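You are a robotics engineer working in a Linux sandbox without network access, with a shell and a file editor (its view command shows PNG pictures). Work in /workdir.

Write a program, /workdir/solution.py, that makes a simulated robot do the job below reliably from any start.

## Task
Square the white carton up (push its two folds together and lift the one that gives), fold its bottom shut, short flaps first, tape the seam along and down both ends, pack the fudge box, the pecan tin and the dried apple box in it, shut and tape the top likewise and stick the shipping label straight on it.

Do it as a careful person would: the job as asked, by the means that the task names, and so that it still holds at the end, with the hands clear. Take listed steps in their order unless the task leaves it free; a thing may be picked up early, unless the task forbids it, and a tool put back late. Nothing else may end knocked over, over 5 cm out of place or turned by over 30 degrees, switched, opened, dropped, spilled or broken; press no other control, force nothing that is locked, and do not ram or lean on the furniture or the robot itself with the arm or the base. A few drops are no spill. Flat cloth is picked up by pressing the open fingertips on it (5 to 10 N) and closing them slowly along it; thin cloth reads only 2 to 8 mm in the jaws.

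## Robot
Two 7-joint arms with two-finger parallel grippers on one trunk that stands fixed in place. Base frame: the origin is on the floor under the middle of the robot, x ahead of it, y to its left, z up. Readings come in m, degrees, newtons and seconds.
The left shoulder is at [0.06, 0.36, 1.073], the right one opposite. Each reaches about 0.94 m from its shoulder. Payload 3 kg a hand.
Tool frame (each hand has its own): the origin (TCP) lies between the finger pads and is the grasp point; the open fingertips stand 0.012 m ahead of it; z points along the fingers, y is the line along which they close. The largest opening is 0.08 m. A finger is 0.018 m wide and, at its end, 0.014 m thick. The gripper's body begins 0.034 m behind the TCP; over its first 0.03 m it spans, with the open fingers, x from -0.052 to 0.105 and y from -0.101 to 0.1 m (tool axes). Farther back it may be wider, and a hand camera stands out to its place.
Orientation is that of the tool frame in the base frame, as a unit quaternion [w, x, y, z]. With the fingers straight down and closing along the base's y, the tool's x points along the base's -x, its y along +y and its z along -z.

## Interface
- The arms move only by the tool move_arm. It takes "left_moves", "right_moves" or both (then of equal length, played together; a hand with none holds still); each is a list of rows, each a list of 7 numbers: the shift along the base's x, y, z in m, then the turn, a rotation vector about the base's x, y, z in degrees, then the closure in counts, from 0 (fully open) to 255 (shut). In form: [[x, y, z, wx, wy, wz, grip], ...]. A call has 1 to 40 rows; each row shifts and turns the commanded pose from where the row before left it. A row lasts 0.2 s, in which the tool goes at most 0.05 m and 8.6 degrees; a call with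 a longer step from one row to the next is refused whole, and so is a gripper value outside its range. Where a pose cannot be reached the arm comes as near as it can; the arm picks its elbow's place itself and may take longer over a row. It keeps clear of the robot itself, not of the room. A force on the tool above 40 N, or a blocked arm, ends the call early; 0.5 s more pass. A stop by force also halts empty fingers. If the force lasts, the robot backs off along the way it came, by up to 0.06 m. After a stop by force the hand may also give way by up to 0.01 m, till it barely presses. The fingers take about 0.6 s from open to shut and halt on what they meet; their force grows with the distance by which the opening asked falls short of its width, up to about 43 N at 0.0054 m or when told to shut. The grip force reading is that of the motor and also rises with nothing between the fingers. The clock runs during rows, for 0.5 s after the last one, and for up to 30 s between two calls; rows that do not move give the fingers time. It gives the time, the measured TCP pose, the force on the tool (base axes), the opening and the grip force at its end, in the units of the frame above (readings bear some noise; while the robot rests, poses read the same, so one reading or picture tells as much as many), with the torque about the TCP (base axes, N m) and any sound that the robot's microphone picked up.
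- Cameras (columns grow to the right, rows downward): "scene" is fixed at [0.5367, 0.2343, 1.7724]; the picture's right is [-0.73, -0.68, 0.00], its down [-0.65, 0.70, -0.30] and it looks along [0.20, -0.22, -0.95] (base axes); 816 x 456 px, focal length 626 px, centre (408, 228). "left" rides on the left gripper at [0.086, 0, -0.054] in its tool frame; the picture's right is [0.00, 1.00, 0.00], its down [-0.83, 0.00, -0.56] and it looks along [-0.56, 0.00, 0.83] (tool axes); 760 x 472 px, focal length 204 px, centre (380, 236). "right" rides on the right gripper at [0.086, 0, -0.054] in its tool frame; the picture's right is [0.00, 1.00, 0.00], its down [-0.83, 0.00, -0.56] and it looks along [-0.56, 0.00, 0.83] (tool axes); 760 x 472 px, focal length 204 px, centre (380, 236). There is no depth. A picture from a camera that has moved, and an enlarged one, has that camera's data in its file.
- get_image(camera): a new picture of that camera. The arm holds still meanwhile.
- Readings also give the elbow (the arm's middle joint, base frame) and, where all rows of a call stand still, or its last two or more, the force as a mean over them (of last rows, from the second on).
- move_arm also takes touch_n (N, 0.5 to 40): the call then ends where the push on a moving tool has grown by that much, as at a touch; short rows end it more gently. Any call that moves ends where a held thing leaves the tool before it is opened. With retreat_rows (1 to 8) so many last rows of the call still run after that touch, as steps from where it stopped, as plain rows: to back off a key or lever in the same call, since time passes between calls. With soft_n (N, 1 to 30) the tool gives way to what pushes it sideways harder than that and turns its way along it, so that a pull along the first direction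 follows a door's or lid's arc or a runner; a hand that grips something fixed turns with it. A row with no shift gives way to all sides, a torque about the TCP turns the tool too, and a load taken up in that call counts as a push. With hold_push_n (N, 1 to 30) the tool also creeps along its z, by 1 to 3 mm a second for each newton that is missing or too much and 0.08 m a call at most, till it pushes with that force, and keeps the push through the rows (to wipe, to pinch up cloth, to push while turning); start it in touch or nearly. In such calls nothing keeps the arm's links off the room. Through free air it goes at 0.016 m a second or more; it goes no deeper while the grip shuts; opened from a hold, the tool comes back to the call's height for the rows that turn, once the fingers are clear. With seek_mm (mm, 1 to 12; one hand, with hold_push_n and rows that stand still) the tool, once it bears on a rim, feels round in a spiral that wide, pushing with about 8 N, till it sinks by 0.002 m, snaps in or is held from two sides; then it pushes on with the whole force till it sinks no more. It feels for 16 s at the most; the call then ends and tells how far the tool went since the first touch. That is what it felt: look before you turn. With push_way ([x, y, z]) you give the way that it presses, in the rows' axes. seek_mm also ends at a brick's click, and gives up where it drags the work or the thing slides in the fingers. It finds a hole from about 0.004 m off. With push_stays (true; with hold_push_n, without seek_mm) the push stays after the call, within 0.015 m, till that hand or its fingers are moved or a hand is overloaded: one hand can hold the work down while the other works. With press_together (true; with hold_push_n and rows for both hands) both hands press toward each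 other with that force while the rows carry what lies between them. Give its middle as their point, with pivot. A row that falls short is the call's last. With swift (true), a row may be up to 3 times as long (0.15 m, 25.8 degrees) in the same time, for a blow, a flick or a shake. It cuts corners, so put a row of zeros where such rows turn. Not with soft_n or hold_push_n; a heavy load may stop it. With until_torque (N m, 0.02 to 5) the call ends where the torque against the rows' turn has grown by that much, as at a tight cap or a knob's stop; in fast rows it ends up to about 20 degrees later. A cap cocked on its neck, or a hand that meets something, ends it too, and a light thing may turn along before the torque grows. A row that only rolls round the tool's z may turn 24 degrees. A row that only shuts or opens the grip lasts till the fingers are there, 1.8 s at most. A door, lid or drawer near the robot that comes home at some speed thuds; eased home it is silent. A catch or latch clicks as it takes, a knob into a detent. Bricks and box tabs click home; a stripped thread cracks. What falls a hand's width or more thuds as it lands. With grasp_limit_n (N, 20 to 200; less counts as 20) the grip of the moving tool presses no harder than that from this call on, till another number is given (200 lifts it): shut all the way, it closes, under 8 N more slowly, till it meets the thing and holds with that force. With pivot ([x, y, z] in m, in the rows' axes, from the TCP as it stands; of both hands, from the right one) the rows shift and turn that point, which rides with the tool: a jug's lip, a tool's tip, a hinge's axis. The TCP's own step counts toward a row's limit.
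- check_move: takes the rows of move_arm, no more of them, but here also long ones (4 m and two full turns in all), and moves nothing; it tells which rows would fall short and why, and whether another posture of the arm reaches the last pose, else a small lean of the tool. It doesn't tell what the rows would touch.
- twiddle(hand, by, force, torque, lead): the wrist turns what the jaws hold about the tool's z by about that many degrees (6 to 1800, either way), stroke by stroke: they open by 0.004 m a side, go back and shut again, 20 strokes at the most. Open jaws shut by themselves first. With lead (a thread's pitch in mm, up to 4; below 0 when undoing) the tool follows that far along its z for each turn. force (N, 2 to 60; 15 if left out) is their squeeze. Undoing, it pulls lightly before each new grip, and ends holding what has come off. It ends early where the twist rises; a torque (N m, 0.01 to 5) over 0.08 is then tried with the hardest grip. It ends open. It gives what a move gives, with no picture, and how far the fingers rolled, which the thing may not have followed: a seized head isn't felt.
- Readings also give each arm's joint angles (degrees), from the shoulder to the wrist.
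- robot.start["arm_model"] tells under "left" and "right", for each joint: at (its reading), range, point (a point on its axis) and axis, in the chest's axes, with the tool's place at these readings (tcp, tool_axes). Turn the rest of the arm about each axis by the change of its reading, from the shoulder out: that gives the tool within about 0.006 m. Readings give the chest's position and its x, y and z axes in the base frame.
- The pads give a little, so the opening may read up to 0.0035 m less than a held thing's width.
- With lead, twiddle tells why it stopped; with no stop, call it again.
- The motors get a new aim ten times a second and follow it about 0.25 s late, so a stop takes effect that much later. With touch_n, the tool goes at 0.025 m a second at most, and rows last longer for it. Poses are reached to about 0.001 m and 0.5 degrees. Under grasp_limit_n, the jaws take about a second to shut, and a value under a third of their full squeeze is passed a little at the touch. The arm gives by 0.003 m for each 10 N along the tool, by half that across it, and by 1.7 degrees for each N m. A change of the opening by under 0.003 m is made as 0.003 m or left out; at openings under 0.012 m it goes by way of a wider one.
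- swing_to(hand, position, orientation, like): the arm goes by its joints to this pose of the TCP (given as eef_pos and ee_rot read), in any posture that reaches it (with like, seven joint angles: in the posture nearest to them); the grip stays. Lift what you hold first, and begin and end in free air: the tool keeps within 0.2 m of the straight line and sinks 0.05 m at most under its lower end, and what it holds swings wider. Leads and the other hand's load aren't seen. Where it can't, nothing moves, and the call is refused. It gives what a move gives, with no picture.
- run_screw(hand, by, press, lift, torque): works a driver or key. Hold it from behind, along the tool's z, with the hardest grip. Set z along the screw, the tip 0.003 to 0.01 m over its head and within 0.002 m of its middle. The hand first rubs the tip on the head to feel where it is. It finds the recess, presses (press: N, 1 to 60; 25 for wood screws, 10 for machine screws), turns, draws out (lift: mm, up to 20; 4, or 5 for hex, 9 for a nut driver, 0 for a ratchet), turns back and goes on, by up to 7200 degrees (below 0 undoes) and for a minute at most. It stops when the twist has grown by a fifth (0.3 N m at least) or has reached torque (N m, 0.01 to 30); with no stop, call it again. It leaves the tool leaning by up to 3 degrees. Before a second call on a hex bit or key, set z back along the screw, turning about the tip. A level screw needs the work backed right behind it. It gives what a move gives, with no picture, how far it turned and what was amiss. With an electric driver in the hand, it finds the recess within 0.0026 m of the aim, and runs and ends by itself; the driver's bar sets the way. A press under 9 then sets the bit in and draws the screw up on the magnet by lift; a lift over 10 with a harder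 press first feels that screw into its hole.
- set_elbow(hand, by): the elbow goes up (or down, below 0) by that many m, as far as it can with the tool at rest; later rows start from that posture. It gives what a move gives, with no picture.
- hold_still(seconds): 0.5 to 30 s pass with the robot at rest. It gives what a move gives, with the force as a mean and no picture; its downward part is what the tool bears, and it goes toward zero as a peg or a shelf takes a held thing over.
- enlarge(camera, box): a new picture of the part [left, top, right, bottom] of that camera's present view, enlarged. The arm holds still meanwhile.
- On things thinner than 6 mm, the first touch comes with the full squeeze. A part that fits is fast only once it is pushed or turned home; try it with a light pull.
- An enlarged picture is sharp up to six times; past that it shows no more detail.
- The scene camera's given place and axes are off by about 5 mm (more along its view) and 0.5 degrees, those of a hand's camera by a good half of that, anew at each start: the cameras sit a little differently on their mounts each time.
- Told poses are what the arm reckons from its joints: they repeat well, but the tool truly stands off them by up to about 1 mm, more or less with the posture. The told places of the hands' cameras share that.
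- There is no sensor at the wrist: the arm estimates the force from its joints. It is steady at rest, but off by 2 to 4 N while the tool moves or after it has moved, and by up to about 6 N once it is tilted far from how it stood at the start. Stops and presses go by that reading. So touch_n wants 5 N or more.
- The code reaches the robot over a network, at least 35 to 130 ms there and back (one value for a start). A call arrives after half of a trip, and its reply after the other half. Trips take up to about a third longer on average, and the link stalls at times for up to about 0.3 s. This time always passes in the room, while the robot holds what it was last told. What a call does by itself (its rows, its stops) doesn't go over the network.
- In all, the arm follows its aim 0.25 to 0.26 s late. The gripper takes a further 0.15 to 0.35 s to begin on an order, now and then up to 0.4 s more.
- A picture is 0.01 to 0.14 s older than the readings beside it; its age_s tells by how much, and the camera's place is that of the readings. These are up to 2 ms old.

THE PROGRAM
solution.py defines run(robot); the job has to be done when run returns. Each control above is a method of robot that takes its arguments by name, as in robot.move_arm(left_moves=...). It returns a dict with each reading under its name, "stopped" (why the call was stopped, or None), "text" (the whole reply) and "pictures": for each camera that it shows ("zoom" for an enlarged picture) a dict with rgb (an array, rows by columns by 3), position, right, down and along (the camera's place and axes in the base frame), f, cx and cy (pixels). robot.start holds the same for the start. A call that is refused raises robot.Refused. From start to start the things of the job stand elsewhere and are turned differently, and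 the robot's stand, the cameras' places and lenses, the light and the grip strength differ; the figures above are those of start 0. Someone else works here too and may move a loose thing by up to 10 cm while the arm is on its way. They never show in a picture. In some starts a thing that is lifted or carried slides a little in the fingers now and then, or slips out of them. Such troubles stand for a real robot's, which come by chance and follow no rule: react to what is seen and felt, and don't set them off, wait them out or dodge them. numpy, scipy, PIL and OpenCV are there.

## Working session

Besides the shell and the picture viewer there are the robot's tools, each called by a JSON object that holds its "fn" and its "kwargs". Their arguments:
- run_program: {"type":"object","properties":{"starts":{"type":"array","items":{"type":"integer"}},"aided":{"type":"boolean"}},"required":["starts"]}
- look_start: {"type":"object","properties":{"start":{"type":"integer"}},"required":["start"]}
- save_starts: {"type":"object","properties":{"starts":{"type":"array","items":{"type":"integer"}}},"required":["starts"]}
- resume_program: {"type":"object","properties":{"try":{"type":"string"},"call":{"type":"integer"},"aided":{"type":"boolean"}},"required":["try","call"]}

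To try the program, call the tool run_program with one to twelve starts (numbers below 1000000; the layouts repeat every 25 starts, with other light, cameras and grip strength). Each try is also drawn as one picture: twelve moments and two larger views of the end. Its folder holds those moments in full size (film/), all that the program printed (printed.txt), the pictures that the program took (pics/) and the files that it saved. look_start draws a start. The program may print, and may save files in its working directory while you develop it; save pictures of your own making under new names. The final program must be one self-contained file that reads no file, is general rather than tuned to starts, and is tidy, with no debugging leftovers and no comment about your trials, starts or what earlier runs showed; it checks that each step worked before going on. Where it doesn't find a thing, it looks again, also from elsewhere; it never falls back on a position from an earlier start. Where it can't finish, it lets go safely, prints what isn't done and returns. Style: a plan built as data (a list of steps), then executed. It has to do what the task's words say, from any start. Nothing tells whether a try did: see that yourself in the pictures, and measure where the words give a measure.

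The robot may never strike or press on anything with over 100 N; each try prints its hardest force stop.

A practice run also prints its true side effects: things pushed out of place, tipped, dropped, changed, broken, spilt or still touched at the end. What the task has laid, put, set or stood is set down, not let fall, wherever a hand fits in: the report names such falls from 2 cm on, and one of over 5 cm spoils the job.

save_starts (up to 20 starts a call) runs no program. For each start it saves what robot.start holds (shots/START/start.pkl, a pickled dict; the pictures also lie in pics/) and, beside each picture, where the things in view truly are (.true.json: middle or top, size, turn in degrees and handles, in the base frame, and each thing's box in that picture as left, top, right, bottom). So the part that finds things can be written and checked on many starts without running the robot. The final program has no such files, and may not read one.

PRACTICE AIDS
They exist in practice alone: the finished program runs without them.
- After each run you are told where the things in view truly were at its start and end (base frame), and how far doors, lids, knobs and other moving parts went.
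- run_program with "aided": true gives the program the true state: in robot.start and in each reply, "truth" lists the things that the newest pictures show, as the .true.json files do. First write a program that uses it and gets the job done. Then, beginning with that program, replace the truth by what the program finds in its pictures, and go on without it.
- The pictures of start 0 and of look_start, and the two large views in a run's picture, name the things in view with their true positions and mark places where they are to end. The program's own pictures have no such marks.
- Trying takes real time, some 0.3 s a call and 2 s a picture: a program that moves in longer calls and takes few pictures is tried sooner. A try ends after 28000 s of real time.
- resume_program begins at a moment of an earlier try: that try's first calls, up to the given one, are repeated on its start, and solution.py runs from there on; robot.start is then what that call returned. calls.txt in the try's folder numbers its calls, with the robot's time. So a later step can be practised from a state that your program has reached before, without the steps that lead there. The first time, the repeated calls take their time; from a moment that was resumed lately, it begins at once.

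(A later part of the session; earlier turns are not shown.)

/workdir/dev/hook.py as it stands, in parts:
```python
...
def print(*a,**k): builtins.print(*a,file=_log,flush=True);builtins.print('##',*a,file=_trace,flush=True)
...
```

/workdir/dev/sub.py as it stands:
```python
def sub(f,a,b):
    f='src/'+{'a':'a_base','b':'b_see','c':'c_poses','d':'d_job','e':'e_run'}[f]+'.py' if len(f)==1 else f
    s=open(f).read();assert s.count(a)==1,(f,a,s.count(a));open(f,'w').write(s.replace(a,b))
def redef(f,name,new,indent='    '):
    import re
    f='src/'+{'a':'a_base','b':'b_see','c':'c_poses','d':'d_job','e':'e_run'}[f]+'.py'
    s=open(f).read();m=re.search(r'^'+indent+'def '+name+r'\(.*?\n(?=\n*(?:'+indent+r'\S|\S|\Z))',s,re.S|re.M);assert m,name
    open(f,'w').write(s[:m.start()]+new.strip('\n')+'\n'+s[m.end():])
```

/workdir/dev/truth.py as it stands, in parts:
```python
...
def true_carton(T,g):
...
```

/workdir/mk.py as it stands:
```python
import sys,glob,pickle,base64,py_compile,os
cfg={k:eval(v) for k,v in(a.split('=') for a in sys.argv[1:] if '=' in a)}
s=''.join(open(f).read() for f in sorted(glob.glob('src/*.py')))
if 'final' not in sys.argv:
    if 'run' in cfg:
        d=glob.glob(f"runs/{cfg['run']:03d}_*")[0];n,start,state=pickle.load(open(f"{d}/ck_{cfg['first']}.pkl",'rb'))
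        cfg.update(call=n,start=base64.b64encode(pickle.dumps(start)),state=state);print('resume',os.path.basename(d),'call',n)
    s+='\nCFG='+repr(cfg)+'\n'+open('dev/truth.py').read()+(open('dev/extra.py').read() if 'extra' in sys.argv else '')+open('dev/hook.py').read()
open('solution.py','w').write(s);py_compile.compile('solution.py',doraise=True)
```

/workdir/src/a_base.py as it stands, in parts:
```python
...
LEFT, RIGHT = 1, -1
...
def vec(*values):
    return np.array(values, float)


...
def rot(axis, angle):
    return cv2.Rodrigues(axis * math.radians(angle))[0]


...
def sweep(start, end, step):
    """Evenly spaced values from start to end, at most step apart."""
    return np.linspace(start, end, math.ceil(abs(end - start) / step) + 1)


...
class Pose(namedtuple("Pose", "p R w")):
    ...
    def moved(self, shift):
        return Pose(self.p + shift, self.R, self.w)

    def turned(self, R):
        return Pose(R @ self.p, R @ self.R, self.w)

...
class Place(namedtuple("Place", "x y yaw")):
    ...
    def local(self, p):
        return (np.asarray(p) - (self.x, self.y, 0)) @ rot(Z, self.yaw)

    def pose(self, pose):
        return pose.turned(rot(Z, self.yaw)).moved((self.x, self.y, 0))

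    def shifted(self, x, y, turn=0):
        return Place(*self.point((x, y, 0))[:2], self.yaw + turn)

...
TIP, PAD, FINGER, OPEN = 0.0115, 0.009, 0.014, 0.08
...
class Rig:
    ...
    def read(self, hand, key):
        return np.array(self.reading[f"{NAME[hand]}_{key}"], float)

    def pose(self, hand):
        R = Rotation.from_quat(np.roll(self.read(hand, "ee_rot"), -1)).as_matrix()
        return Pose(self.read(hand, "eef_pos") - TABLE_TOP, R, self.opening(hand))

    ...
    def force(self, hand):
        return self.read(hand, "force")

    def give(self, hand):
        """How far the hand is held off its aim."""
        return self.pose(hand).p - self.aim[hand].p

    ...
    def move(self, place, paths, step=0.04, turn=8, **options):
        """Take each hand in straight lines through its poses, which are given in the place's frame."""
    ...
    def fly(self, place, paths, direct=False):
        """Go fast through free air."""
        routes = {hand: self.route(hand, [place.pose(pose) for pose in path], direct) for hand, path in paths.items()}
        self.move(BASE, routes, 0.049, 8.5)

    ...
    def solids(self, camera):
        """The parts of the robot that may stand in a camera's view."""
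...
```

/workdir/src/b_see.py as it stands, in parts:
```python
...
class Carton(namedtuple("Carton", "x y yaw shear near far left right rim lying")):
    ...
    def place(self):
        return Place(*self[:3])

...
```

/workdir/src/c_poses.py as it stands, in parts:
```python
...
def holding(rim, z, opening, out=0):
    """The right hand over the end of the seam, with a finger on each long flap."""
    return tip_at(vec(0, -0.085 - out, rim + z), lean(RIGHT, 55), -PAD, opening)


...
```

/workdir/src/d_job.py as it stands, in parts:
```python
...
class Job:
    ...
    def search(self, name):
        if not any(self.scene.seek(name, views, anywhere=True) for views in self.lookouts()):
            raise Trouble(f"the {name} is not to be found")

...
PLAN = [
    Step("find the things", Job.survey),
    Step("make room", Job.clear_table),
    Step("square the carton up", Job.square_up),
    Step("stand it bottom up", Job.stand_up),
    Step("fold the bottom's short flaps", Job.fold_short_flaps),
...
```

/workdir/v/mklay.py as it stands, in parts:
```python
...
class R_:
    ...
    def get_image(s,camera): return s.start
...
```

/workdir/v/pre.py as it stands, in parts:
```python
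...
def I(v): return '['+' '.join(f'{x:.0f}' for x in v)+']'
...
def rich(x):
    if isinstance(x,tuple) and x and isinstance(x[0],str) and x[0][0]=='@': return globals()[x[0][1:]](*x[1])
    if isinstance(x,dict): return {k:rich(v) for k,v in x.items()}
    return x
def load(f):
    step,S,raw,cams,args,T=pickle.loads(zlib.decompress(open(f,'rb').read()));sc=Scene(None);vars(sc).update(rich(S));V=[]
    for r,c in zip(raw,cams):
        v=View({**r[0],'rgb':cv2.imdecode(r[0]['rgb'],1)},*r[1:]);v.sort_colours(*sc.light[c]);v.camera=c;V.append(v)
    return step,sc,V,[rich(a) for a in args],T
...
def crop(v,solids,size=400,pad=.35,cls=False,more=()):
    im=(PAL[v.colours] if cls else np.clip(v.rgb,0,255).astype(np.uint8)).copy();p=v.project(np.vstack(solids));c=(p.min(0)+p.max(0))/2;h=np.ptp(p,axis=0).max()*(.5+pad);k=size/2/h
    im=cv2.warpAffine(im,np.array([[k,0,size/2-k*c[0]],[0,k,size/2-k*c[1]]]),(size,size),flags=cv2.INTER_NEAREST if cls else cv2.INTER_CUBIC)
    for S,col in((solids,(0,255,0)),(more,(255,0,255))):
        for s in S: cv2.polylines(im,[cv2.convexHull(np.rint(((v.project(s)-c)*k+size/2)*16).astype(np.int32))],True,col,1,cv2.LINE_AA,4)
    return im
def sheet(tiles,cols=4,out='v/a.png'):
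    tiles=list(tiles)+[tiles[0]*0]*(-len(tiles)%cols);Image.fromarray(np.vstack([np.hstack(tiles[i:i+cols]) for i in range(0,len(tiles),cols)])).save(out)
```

View /workdir/v/a.png

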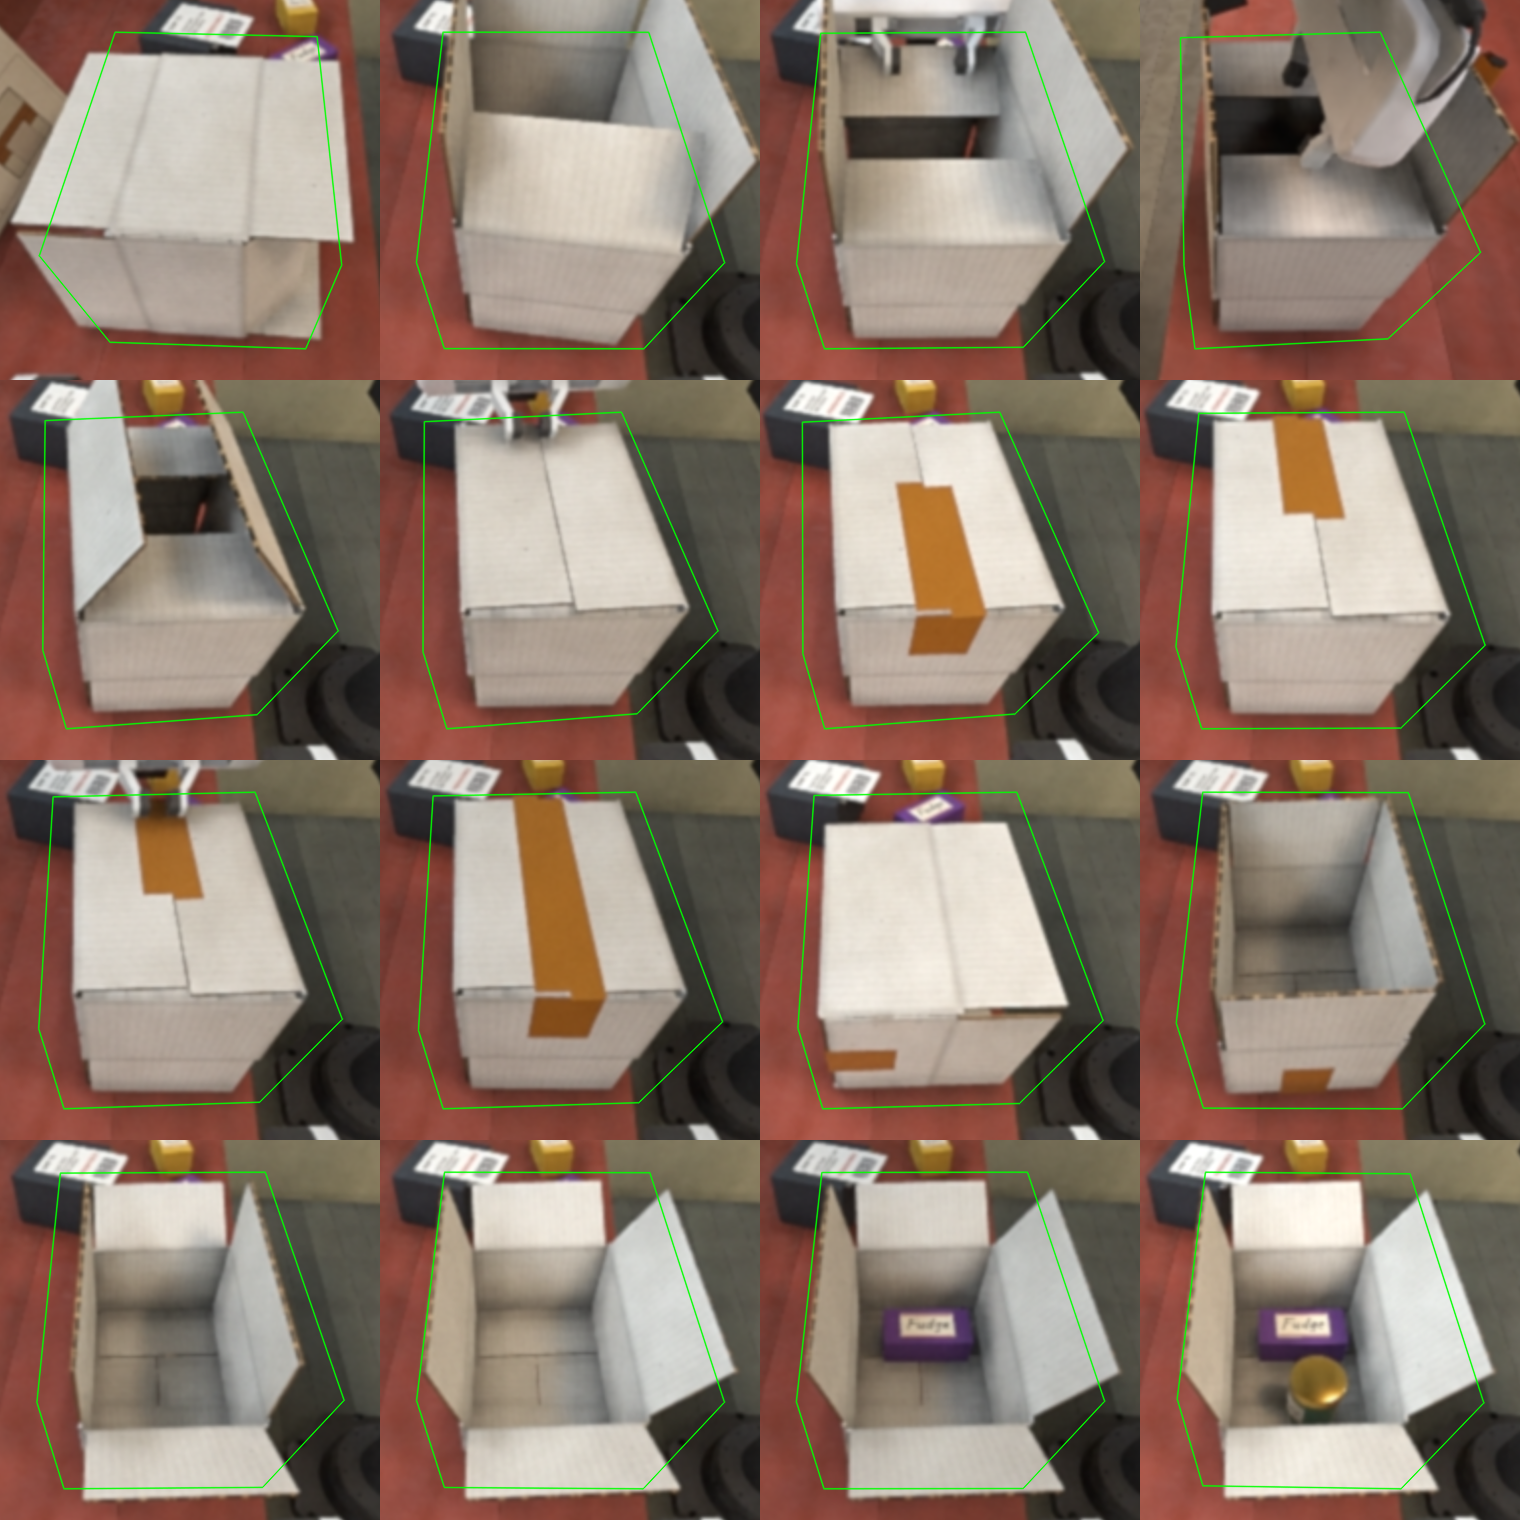

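```bash
cd /workdir && grep -v '^##' runs/055_start5/trace.txt | awk '$1>=66 && $1<=122' | sed 's/ q\[[^]]*\]//g' | cut -c1-150; grep carton runs/055_start5/log.txt | grep err | head -9;  echo; grep -v '^##' runs/054_start23/trace.txt | awk '$1>=72 && $1<=88' | sed 's/ q\[[^]]*\]//g' | cut -c1-150; grep carton runs/054_start23/log.txt | grep err | sed -n 5,7p; cat > v/t2.py <<'E'
exec(open('v/pre.py').read())
tiles=[]
for f in sorted(glob.glob('runs/055_start5/see_*carton.pk'))[1:8]+sorted(glob.glob('runs/054_start23/see_*carton.pk'))[4:7]:
    step,sc,V,a,T=load(f);t=true_carton(T,a[0]);print(f,len(V))
    for v in V: tiles.append(crop(v,t.solids(),300,.1))
sheet(tiles,6)
E
python3 - < v/t2.py
```

```text
66 130s mo fold_long_flaps:1218 |r p[583 1 234] w50.3 F[-4 2 3] 
67 131s mo fold_long_flaps:1218 |r p[589 41 233] w50.3 F[-4 2 0] 
68 132s mo fold_long_flaps:1218 |r p[589 41 233] w3.2 F[-4 2 0] 
69 134s mo fold_long_flaps:1219 |r p[627 36 220] w3.5 F[-7 1 4] 
70 136s mo fold_long_flaps:1220 |l p[711 114 291] w49.8 F[1 0 -0] 
71 138s mo fold_long_flaps:1221 |r p[648 33 200] w4.7 F[-4 1 18] 
72 141s mo fold_long_flaps:1222 |l p[751 298 304] w49.8 F[3 0 -0] |r p[648 33 200] w4.7 F[-4 1 20] 
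73 143s mo fold_long_flaps:1223 |l p[772 243 235] w49.8 F[3 0 2] |r p[648 34 200] w4.7 F[-4 2 19] 
74 144s mo fold_long_flaps:1223 |l p[766 204 235] w49.8 F[2 0 2] |r p[648 34 200] w4.7 F[-4 2 19] 
75 146s mo fold_long_flaps:1223 |l p[768 205 235] w3.7 F[9 1 3] |r p[645 34 200] w4.7 F[-9 1 20] 
76 150s mo fold_long_flaps:1224 |l p[713 215 200] w5.5 F[12 5 29] |r p[644 36 200] w4.7 F[-11 2 18] 
77 151s mo fold_long_flaps:1225 |l p[727 210 220] w3.5 F[3 2 2] |r p[629 34 219] w3.5 F[-4 -0 2] 
78 152s mo fold_long_flaps:1226 |l p[728 208 220] w30.5 F[3 -1 1] |r p[629 36 219] w30.5 F[-2 3 2] 
79 154s mo fold_long_flaps:1227 |l p[733 253 220] w30.5 F[2 -0 1] |r p[623 -9 219] w30.5 F[-4 3 1] 
80 156s mo travel:877<go_home:885 |l p[769 363 299] w80.0 F[3 1 -1] |r p[564 -108 298] w80.0 F[-2 1 1] 
84 159s mo hold_shut:1266<tape_half:1314 |r p[670 37 264] w80.0 F[-3 2 0] 
85 160s mo hold_shut:1267<tape_half:1314 |r p[670 37 245] w80.0 F[-1 1 2] 
86 167s mo hold_shut:1273<tape_half:1314 |r p[672 36 197] w18.7 F[-1 -0 22] 
87 168s mo hold_shut:1274<tape_half:1314 |r p[672 36 198] w18.7 F[-1 -0 19] 
89 173s mo travel:877<approach:1014 |l p[762 463 144] w80.0 F[2 -0 2] |r p[672 36 198] w18.5 F[-0 -0 19] 
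91 175s mo take:1033<tape_half:1319 |l p[763 464 34] w60.0 F[2 0 2] |r p[672 36 198] w18.5 F[-0 0 18] 
92 177s mo take:1034<tape_half:1319 |l p[763 464 34] w22.0 F[2 -1 3] |r p[672 36 198] w18.5 F[-0 0 18] 
93 178s mo take:1036<tape_half:1319 |l p[763 464 54] w22.0 F[1 -0 -2] |r p[672 37 197] w18.0 F[-1 0 17] 
94 181s mo travel:877<tape_half:1321 |l p[763 567 314] w22.0 F[3 1 -4] |r p[672 37 197] w18.0 F[-1 0 17] 
95 185s mo roll_tape:1296<tape_half:1322 |l p[703 425 475] w22.0 F[2 0 -2] |r p[672 37 197] w18.0 F[-0 2 16] 
96 187s mo roll_tape:1298<tape_half:1322 |l p[679 212 388] w22.0 F[3 -0 -1] |r p[672 37 197] w18.0 F[-2 1 17] 
97 188s mo feel:1282<roll_tape:1300 |l p[679 212 382] w22.0 F[3 -1 -1] |r p[672 37 197] w18.0 F[-1 1 17] 
98 188s mo feel:1282<roll_tape:1300 |l p[679 212 380] w22.0 F[3 -0 -1] |r p[672 37 197] w18.0 F[-1 1 17] 
99 189s mo feel:1282<roll_tape:1300 |l p[679 212 377] w22.0 F[3 -1 -1] |r p[672 37 197] w18.0 F[-1 1 17] 
100 190s mo feel:1282<roll_tape:1300 |l p[679 212 377] w22.0 F[4 -1 3] |r p[672 37 196] w18.0 F[-0 1 16] 
101 190s mo feel:1282<roll_tape:1300 |l p[679 212 376] w22.0 F[4 -0 7] |r p[672 37 196] w18.0 F[-1 1 16] 
102 196s mo roll_tape:1301<tape_half:1322 |l p[696 362 350] w22.0 F[2 1 6] |r p[672 37 196] w18.0 F[-1 1 16] 
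103 202s mo roll_tape:1303<tape_half:1322 |l p[702 422 294] w22.0 F[2 -1 0] |r p[672 37 197] w18.0 F[-2 1 17] 
104 203s mo feel:1282<roll_tape:1305 |l p[703 420 295] w22.0 F[2 -0 0] |r p[672 37 197] w17.7 F[-1 1 17] 
105 204s mo feel:1282<roll_tape:1305 |l p[703 418 295] w22.0 F[2 -0 -0] |r p[672 37 197] w17.7 F[-1 1 17] 
106 204s mo feel:1282<roll_tape:1305 |l p[703 417 294] w22.0 F[2 -1 0] |r p[672 37 197] w17.7 F[-1 1 18] 
107 205s mo feel:1282<roll_tape:1305 |l p[703 416 295] w22.0 F[3 0 1] |r p[672 37 197] w18.0 F[-1 1 18] 
108 206s mo feel:1282<roll_tape:1305 |l p[702 416 295] w22.0 F[3 4 2] |r p[672 37 197] w18.0 F[-2 0 17] 
109 208s mo roll_tape:1306<tape_half:1322 |l p[702 415 248] w22.0 F[2 3 -0] |r p[672 37 197] w18.0 F[-2 1 18] 
110 212s mo roll_tape:1307<tape_half:1322 |l p[691 316 330] w22.2 F[2 3 -1] |r p[672 37 197] w18.0 F[-1 0 17] 
111 214s mo roll_tape:1308<tape_half:1322 |l p[696 356 329] w22.2 F[3 -2 -2] |r p[672 37 197] w17.7 F[-1 0 17] 
112 215s mo roll_tape:1309<tape_half:1322 |l p[705 443 472] w22.2 F[2 -0 -4] |r p[672 37 197] w18.0 F[-1 1 17] 
113 217s mo tape_half:1323 |r p[670 37 213] w17.7 F[-1 3 3] 
114 218s mo travel:877<go_home:885 |r p[563 -109 298] w79.8 F[-4 1 -0] 
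115 222s mo tape_half:1325 |l p[764 568 313] w22.0 F[1 0 -4] 
116 224s mo travel:877<set_down:1043 |l p[763 465 53] w22.0 F[2 1 -3] 
117 226s mo set_down:1045<tape_half:1326 |l p[764 464 36] w22.0 F[2 1 0] 
118 227s mo set_down:1046<tape_half:1326 |l p[764 465 35] w60.0 F[2 1 2] 
119 228s mo set_down:1048<tape_half:1326 |l p[764 464 144] w60.0 F[2 1 -0] 
120 232s mo travel:877<go_home:885 |l p[769 365 299] w80.0 F[2 1 -0] 
121 234s sw go_home:889<observe:916 |l p[768 363 299] w80.0 F[4 2 1] 
    carton 3 [ 0.753  0.12  -6.   ] [2 0 0 0 0] lying err [1 -0 0 0 0 0 0 0]  
    carton 40 [ 0.758  0.11  -6.934] [85 3 -0 48 -0] lying err [-1 2 1 -0 0 -6 2 13] [0.88 0.02 0.09] 
    carton 51 [  0.675   0.124 -10.053] [83 -4 -0 48 -0]  err [0 6 -1 3 -0 2 5 13] [0.62 0.02 0.03] BAD
    carton 59 [ 0.678  0.124 -7.442] [87 -1 -0 60 106]  err [-1 -3 -2 3 -3 -1 -2 -2] [0.53 0.   0.  ] 
    carton 64 [ 0.677  0.122 -7.442] [87 -1 -0 92 93]  err [-1 9 -0 1 0 2 -2 -3] [0.44 0.01 0.03] BAD
    carton 82 [ 0.678  0.122 -6.397] [88 38 33 88 88]  err [1 4 -1 4 -5 3 4 4] [0.71 0.03 0.04] 
    carton 88 [ 0.671  0.122 -6.68 ] [87 86 84 90 90]  err [4 -3 0 -0 4 6 0 0] [0.69 0.   0.  ] 
    carton 123 [  0.659   0.105 -13.665] [87 51 50 89 89]  err [-1 4 -1 4 39 28 1 1] [0.7  0.03 0.06] BAD
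    carton 138 [ 0.669  0.112 -9.252] [90 49 49 87 87]  err [-0 4 -1 4 -5 -3 4 2] [0.71 0.03 0.04] 

72 133s mo fold_long_flaps:1223 |l p[745 229 234] w49.7 F[-2 -1 -2] |r p[665 36 198] w3.6 F[0 2 10] 
73 134s mo fold_long_flaps:1223 |l p[746 230 235] w3.4 F[4 -1 -1] |r p[663 35 197] w3.9 F[-5 -1 10] 
74 138s mo fold_long_flaps:1224 |l p[692 227 199] w4.9 F[6 1 26] |r p[662 35 196] w3.9 F[-6 -1 8] 
75 140s mo fold_long_flaps:1225 |l p[708 227 220] w3.4 F[-1 -0 -0] |r p[646 33 221] w3.4 F[0 2 0] 
76 141s mo fold_long_flaps:1226 |l p[708 227 220] w30.4 F[-1 -2 -1] |r p[646 34 221] w30.4 F[1 4 -1] 
77 142s mo fold_long_flaps:1227 |l p[705 273 219] w30.4 F[-1 -3 -2] |r p[648 -11 221] w30.4 F[1 4 -0] 
78 144s mo travel:877<go_home:885 |l p[721 379 299] w80.1 F[-1 -2 -0] |r p[600 -120 299] w80.1 F[1 3 1] 
82 147s mo hold_shut:1266<tape_half:1314 |r p[682 44 265] w80.1 F[0 2 -0] 
83 148s mo hold_shut:1267<tape_half:1314 |r p[683 44 247] w80.1 F[1 2 1] 
84 154s mo hold_shut:1273<tape_half:1314 |r p[682 45 191] w18.2 F[0 2 11] 
85 156s mo hold_shut:1274<tape_half:1314 |r p[682 45 191] w18.2 F[-1 2 17] 
87 160s mo travel:877<approach:1014 |l p[802 433 144] w80.1 F[-0 -0 0] |r p[683 45 191] w18.2 F[0 3 16] 
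    carton 62 [0.676 0.131 2.556] [87 -1 -0 92 92]  err [0 -0 1 2 0 2 -2 -2] [0.46 0.   0.  ] 
    carton 80 [0.677 0.133 4.359] [87 40 33 88 88]  err [0 0 -1 -0 0 -0 15 2] [0.76 0.01 0.  ] 
    carton 86 [ 0.673  0.134 -0.512] [87 40 90 90 90]  err [2 0 0 -1 50 -0 0 0] [0.75 0.01 0.  ] BAD
runs/055_start5/see_051_carton.pk 2
runs/055_start5/see_059_carton.pk 1
runs/055_start5/see_064_carton.pk 1
runs/055_start5/see_082_carton.pk 2
runs/055_start5/see_088_carton.pk 1
runs/055_start5/see_123_carton.pk 2
runs/055_start5/see_138_carton.pk 2
runs/054_start23/see_062_carton.pk 1
runs/054_start23/see_080_carton.pk 2
runs/054_start23/see_086_carton.pk 1
```

View /workdir/v/a.png

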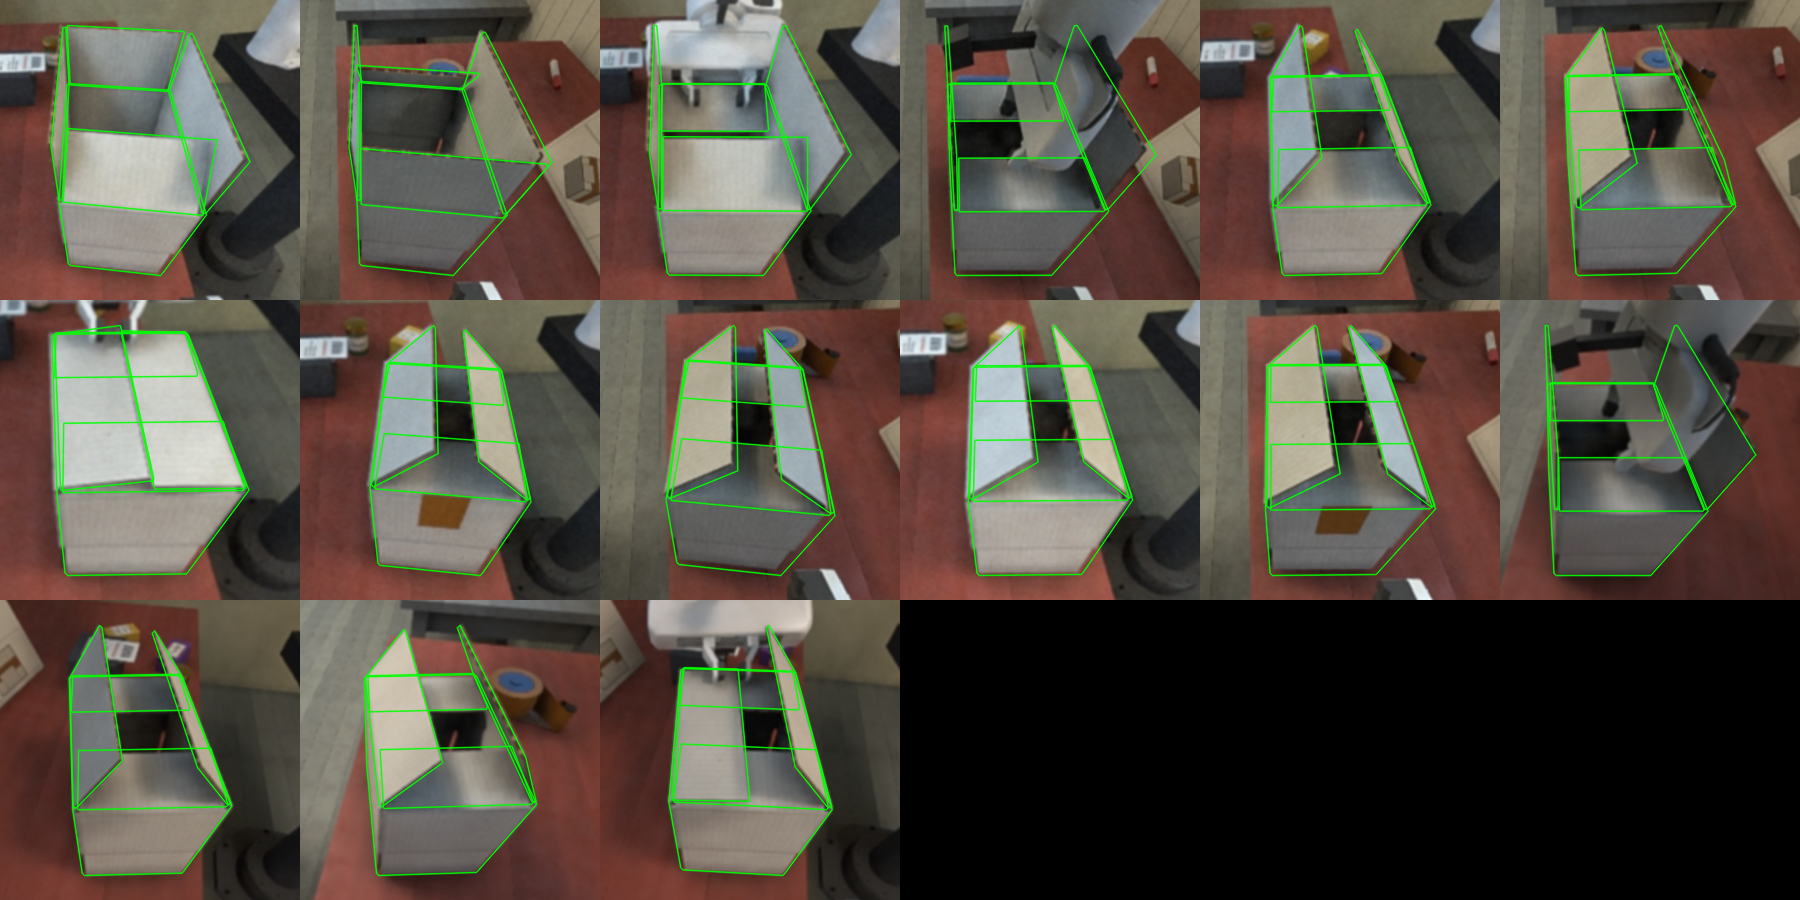

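```bash
cd /workdir && cat > v/t2.py <<'E'
exec(open('v/pre.py').read())
import re
for d in sorted(glob.glob('runs/05[2-5]*')):
    tr=[l for l in open(d+'/trace.txt') if not l.startswith('##')]
    for i,l in enumerate(tr):
        if 'hold_shut' in l and(i+1==len(tr) or 'hold_shut' not in tr[i+1]):
            n=int(l.split()[0]);f=glob.glob(f'{d}/see_{n+1:03d}_carton.pk')
            if not f: continue
            step,S,raw,cams,args,T=pickle.loads(zlib.decompress(open(f[0],'rb').read()));t=true_carton(T,rich(args[0]))
            p=np.array(re.search(r'\|r p\[(.*?)\]',l).group(1).split(),float)/1000
            print(d[5:],step,np.round(t[3:8],1),'hand local',I((t.place.local(p)-Z*t.rim)*1000),'dyaw',round(rich(args[0]).yaw-t.yaw,1),re.search(r'w\S+ F\[.*?\]',l).group(0),'wall z',round(T['white carton left wall']['centre'][2],4))
E
python3 - < v/t2.py; cat dev/extra.py 2>/dev/null | head -20
```

```text
053_start1 6 [87.4 90.3 90.3 90.  90. ] hand local [10 -88 16] dyaw 1.0 w16.6 F[-2 -2 19] wall z 0.866
053_start1 8 [87.4 90.3 90.3 90.  90. ] hand local [2 -90 16] dyaw -0.3 w17.9 F[-3 -2 18] wall z 0.866Traceback (most recent call last):
  File "<stdin>", line 11, in <module>
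TypeError: 'NoneType' object is not subscriptable
```

```bash
cd /workdir && sed -i 's/^            p=np.array/            if t is None: print(d,step,"no truth",[(k[13:],v["now"]) for k,v in T.items() if "now" in v],l[-90:-40]);continue\n            p=np.array/' v/t2.py && python3 - < v/t2.py
```

```text
053_start1 6 [87.4 90.3 90.3 90.  90. ] hand local [10 -88 16] dyaw 1.0 w16.6 F[-2 -2 19] wall z 0.866
053_start1 8 [87.4 90.3 90.3 90.  90. ] hand local [2 -90 16] dyaw -0.3 w17.9 F[-3 -2 18] wall z 0.866
runs/053_start1 17 no truth [('left top flap', 89.6), ('left wall', 87.4), ('back top flap', 84.7), ('front top flap', 86.6), ('left bottom flap', 89.7), ('back wall', 92.6), ('back bottom flap', 90.0), ('front bottom flap', 90.0), ('right top flap', 89.6), ('right bottom flap', 89.7)]  hold_shut:1206<tape_half:1245 |r p[663 40 123] w1
053_start1 19 [92.6 86.7 88.  89.6 89.6] hand local [-0 -88 19] dyaw -0.4 w17.7 F[-3 -2 22] wall z 0.792
053_start37 6 [87.4 90.3 90.3 90.  90. ] hand local [3 -86 17] dyaw 0.7 w18.7 F[0 -0 19] wall z 0.866
053_start37 8 [87.4 90.3 90.3 90.  90. ] hand local [4 -87 17] dyaw 1.8 w17.7 F[1 0 17] wall z 0.866
054_start10 6 [87.4 90.3 90.3 90.  90. ] hand local [10 -87 16] dyaw 1.2 w17.1 F[1 -0 20] wall z 0.866
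054_start23 6 [87.4 39.8 90.3 90.  90. ] hand local [10 -89 15] dyaw 4.3 w18.2 F[-1 2 17] wall z 0.866
054_start8 6 [87.4 90.3 90.3 90.  90. ] hand local [6 -87 16] dyaw 1.0 w17.9 F[-0 -1 20] wall z 0.866
055_start1 6 [87.4 90.3 90.3 90.  90. ] hand local [9 -87 16] dyaw 0.7 w16.9 F[-4 -3 17] wall z 0.866
055_start1 8 [87.4 90.3 90.3 90.  90. ] hand local [3 -90 16] dyaw -0.3 w17.9 F[-2 -4 18] wall z 0.866
055_start12 6 [87.4 85.9 84.3 89.6 89.6] hand local [11 -90 22] dyaw -0.3 w17.0 F[1 2 20] wall z 0.866
055_start12 8 [87.4 90.3 90.3 90.  90. ] hand local [7 -90 17] dyaw 1.0 w17.8 F[0 2 17] wall z 0.866
055_start5 6 [87.4 86.1 84.5 89.6 89.6] hand local [11 -85 22] dyaw -0.3 w18.7 F[-1 -0 19] wall z 0.866
055_start5 8 [89.7 90.3 90.3 90.  90. ] hand local [2 -85 16] dyaw -0.7 w18.5 F[-2 5 20] wall z 0.866
```

```bash
cd /workdir && python3 - <<'E'
exec(open('dev/sub.py').read())
sub('mk.py','''d=glob.glob(f"runs/{cfg['run']:03d}_*")[0]''','''d=glob.glob(f"runs/{cfg['run']:03d}_start{cfg.get('s','*')}")[0]''')
E
cat > dev/extra.py <<'E'

def tc(job,tag,hand=RIGHT):
    spy=job.rig.robot;spy.get_image(camera='left');t=true_carton(spy.T,job.scene.carton);job.scene.carton=t
    print(tag,np.array(t[:3]),np.round(t[3:8],1),'hand',I((t.place.local(job.rig.pose(hand).p)-Z*t.rim)*1000),'F',I(job.rig.force(hand)));return t
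def exp(job,*a):
    rig=job.rig;c=job.scene.carton;rim=c.rim
    for k,(roll,w) in enumerate(((0,.018),(20,.018),(0,.018),(-20,.018),(0,.03))):
        place=tc(job,f'trial {k} roll {roll}').place.shifted(.003*(k==0),0)
        rig.fly(place,{RIGHT:[holding(rim,.1,OPEN,.04),holding(rim,.07,OPEN)]})
        rig.move(place,{RIGHT:[holding(rim,.03,OPEN),holding(rim,.012,.05)]},.005)
        place=tc(job,'  mid').place
        def h(z,r):
            p=holding(rim,z,w);tip=vec(0,-.085,rim+z)
            return p.moved(-tip).turned(rot(Y,r)).moved(tip)
        rig.move(place,{RIGHT:[h(.01,roll)]},.004)
        o=[]
        for z in sweep(.006,-.008,.002):
            rig.move(place,{RIGHT:[h(z,roll*np.clip(z/.004+.5,0,1))]},.003);o.append(f'{z*1000:.0f}:{(z+rig.give(RIGHT)[2])*1000:.1f}/{rig.force(RIGHT)[2]:.0f}')
            if rig.force(RIGHT)[2]>33: break
        print('  ',*o);tc(job,'  end')
        rig.move(place,{RIGHT:[holding(rim,.012,.05),holding(rim,.03,OPEN),holding(rim,.08,OPEN)]},.008)
PLAN[6]=PLAN[6]._replace(action=exp)
E
python3 mk.py truth=1 first=6 last=6 run=55 s=5 zoom=0 fmax=35 extra
```

```text
resume 055_start5 call 83
```

{"fn": "resume_program", "kwargs": {"try": "055_start5", "call": 83, "aided": true}}

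```text
start 5: the program ran to its end; ended at 234 s after 75 calls; force stops 0; side effects: none; picture: runs/056_start5/film.png
truly, at the start (base frame, m): fudge box middle [0.596, -0.203, 0.758], turned 36.0 degrees; white carton inside top [0.717, 0.199, 0.818], turned -96.0 degrees; pecan tin middle [0.799, -0.164, 0.771], turned -176.0 degrees; dried apple box middle [0.595, -0.376, 0.76], turned -44.0 degrees; shipping label middle [0.806, -0.283, 0.815], turned -96.0 degrees; label feeder middle [0.832, -0.285, 0.777], turned -96.0 degrees; white carton right bottom flap middle [0.658, 0.019, 0.744], turned to -0.0 degrees (shut 90.0, open 0.0); white carton left bottom flap middle [0.68, 0.238, 0.748], turned to 0.0 degrees (shut 90.0, open 0.0); white carton front bottom flap middle [0.673, 0.204, 0.742], turned to 0.0 degrees (shut 90.0, open 0.0); white carton right wall middle [0.742, 0.01, 0.744], turned to 2.0 degrees (shut 90.0, open 0.0); white carton back bottom flap middle [0.657, 0.055, 0.751], turned to 0.0 degrees (shut 90.0, open 0.0); white carton back wall middle [0.746, 0.045, 0.751], turned to 178.0 degrees (shut 90.0, open 0.0); white carton right top flap middle [0.826, 0.002, 0.744], turned to -0.0 degrees (shut 90.0, open 0.0); white carton left wall middle [0.765, 0.229, 0.748], turned to 2.0 degrees (shut 90.0, open 0.0); white carton back top flap middle [0.834, 0.036, 0.751], turned to 0.0 degrees (shut 90.0, open 0.0)
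truly, at the end (base frame, m): white carton middle [0.599, 0.137, 0.866], turned -96.0 degrees; fudge box middle [0.596, -0.203, 0.758], turned 36.0 degrees; white carton inside top [0.676, 0.128, 0.911], turned -96.0 degrees; shipping label middle [0.806, -0.283, 0.815], turned -96.0 degrees; white carton right bottom flap middle [0.669, 0.051, 0.914], turned to 88.8 degrees (shut 90.0, open 0.0); white carton back bottom flap middle [0.721, 0.116, 0.94], turned to 53.1 degrees (shut 90.0, open 0.0); white carton front bottom flap middle [0.63, 0.133, 0.94], turned to 52.9 degrees (shut 90.0, open 0.0); white carton right wall middle [0.663, 0.013, 0.866], turned to 87.4 degrees (shut 90.0, open 0.0); white carton back wall middle [0.751, 0.113, 0.866], turned to 92.6 degrees (shut 90.0, open 0.0); white carton left bottom flap middle [0.682, 0.198, 0.914], turned to 88.8 degrees (shut 90.0, open 0.0); white carton left wall middle [0.688, 0.236, 0.866], turned to 87.4 degrees (shut 90.0, open 0.0); white carton back top flap middle [0.75, 0.113, 0.778], turned to 1.8 degrees (shut 90.0, open 0.0); white carton front top flap middle [0.6, 0.136, 0.778], turned to 1.1 degrees (shut 90.0, open 0.0); white carton left top flap middle [0.688, 0.236, 0.782], turned to -0.1 degrees (shut 90.0, open 0.0); blue tape gun middle [0.827, 0.467, 0.769], turned -11.0 degrees; label feeder middle [0.832, -0.285, 0.777], turned -96.0 degrees
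truly, parts that move: white carton right bottom flap turns from 90 (shut) to 0 (open) degrees: -0 at the start, -0 to 107.6 on the way, 88.8 at the end; white carton left bottom flap turns from 90 (shut) to 0 (open) degrees: 0 at the start, 0 to 109 on the way, 88.8 at the end; white carton front bottom flap turns from 90 (shut) to 0 (open) degrees: 0 at the start, -3.1 to 90.3 on the way, 52.9 at the end; white carton right wall turns from 90 (shut) to 0 (open) degrees: 2 at the start, 2 to 88.7 on the way, 87.4 at the end; white carton back bottom flap turns from 90 (shut) to 0 (open) degrees: 0 at the start, -1.8 to 90.3 on the way, 53.1 at the end; white carton back wall turns from 90 (shut) to 0 (open) degrees: 178 at the start, 91.3 to 178 on the way, 92.6 at the end; white carton right top flap turns from 90 (shut) to 0 (open) degrees: -0 at the start, -0 to 0.1 on the way, 0.1 at the end; white carton left wall turns from 90 (shut) to 0 (open) degrees: 2 at the start, 2 to 88.7 on the way, 87.4 at the end
```

```bash
cd /workdir && cat runs/056*/log.txt
```

```text
6 tape one half of the bottom @83 0s
trial 0 roll 0 [ 0.678  0.124 -6.397] [87.5 38.7 31.8 88.4 88.3] hand [-88 -244 122] F [-2 1 1]
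  mid [ 0.673  0.125 -6.425] [87.4 78.  71.8 89.4 89.2] hand [10 -89 30] F [-2 3 11]
   6:8.3/8 4:5.6/8 2:3.8/8 0:2.8/9 -2:2.4/13 -4:2.3/16 -6:2.2/20 -8:2.3/24
  end [ 0.673  0.125 -6.425] [87.4 90.3 90.3 90.  90. ] hand [2 -88 16] F [-2 2 24]
trial 1 roll 20 [ 0.675  0.125 -6.68 ] [87.4 51.7 51.4 88.7 88.7] hand [-1 -89 92] F [-2 3 -1]
  mid [ 0.675  0.125 -6.425] [87.4 78.9 77.9 89.4 89.4] hand [1 -88 28] F [-1 1 8]
   6:9.4/11 4:8.5/13 2:7.8/15 0:4.7/14 -2:2.5/12 -4:2.4/15 -6:2.3/18 -8:2.3/22
  end [ 0.675  0.125 -6.68 ] [87.4 90.3 90.3 90.  90. ] hand [1 -88 16] F [0 1 22]
trial 2 roll 0 [ 0.675  0.125 -6.68 ] [87.4 52.5 52.9 88.8 88.8] hand [-0 -89 93] F [-1 1 -0]
  mid [ 0.675  0.125 -6.68 ] [87.4 79.  78.5 89.4 89.4] hand [1 -89 27] F [-3 2 8]
   6:6.7/7 4:4.6/7 2:3.2/7 0:3.0/11 -2:2.4/13 -4:2.3/17 -6:2.5/18 -8:2.4/23
  end [ 0.675  0.125 -6.68 ] [87.4 90.3 90.3 90.  90. ] hand [1 -89 16] F [-1 2 23]
trial 3 roll -20 [ 0.675  0.125 -6.68 ] [87.4 52.8 53.  88.8 88.8] hand [0 -89 92] F [-2 2 -1]
  mid [ 0.675  0.125 -6.425] [87.4 78.9 78.3 89.4 89.4] hand [1 -89 27] F [-1 4 8]
   6:9.2/10 4:8.5/13 2:8.0/16 0:4.6/15 -2:2.5/14 -4:2.5/18 -6:2.4/22 -8:2.4/26
  end [ 0.675  0.125 -6.68 ] [87.4 90.3 90.3 90.  90. ] hand [2 -88 16] F [-1 3 26]
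trial 4 roll 0 [ 0.675  0.125 -6.425] [87.4 52.9 53.  88.8 88.8] hand [-1 -89 91] F [-3 2 -0]
  mid [ 0.675  0.125 -6.425] [87.4 79.3 78.8 89.4 89.4] hand [1 -88 27] F [-2 2 8]
   6:6.9/9 4:4.5/8 2:3.2/8 0:3.1/11 -2:2.8/14 -4:2.5/18 -6:2.4/22 -8:2.3/26
  end [ 0.675  0.125 -6.425] [87.4 90.3 90.3 90.  90. ] hand [2 -88 16] F [-3 3 26]
The carton is packed, taped and labelled.
end @158 234s
```

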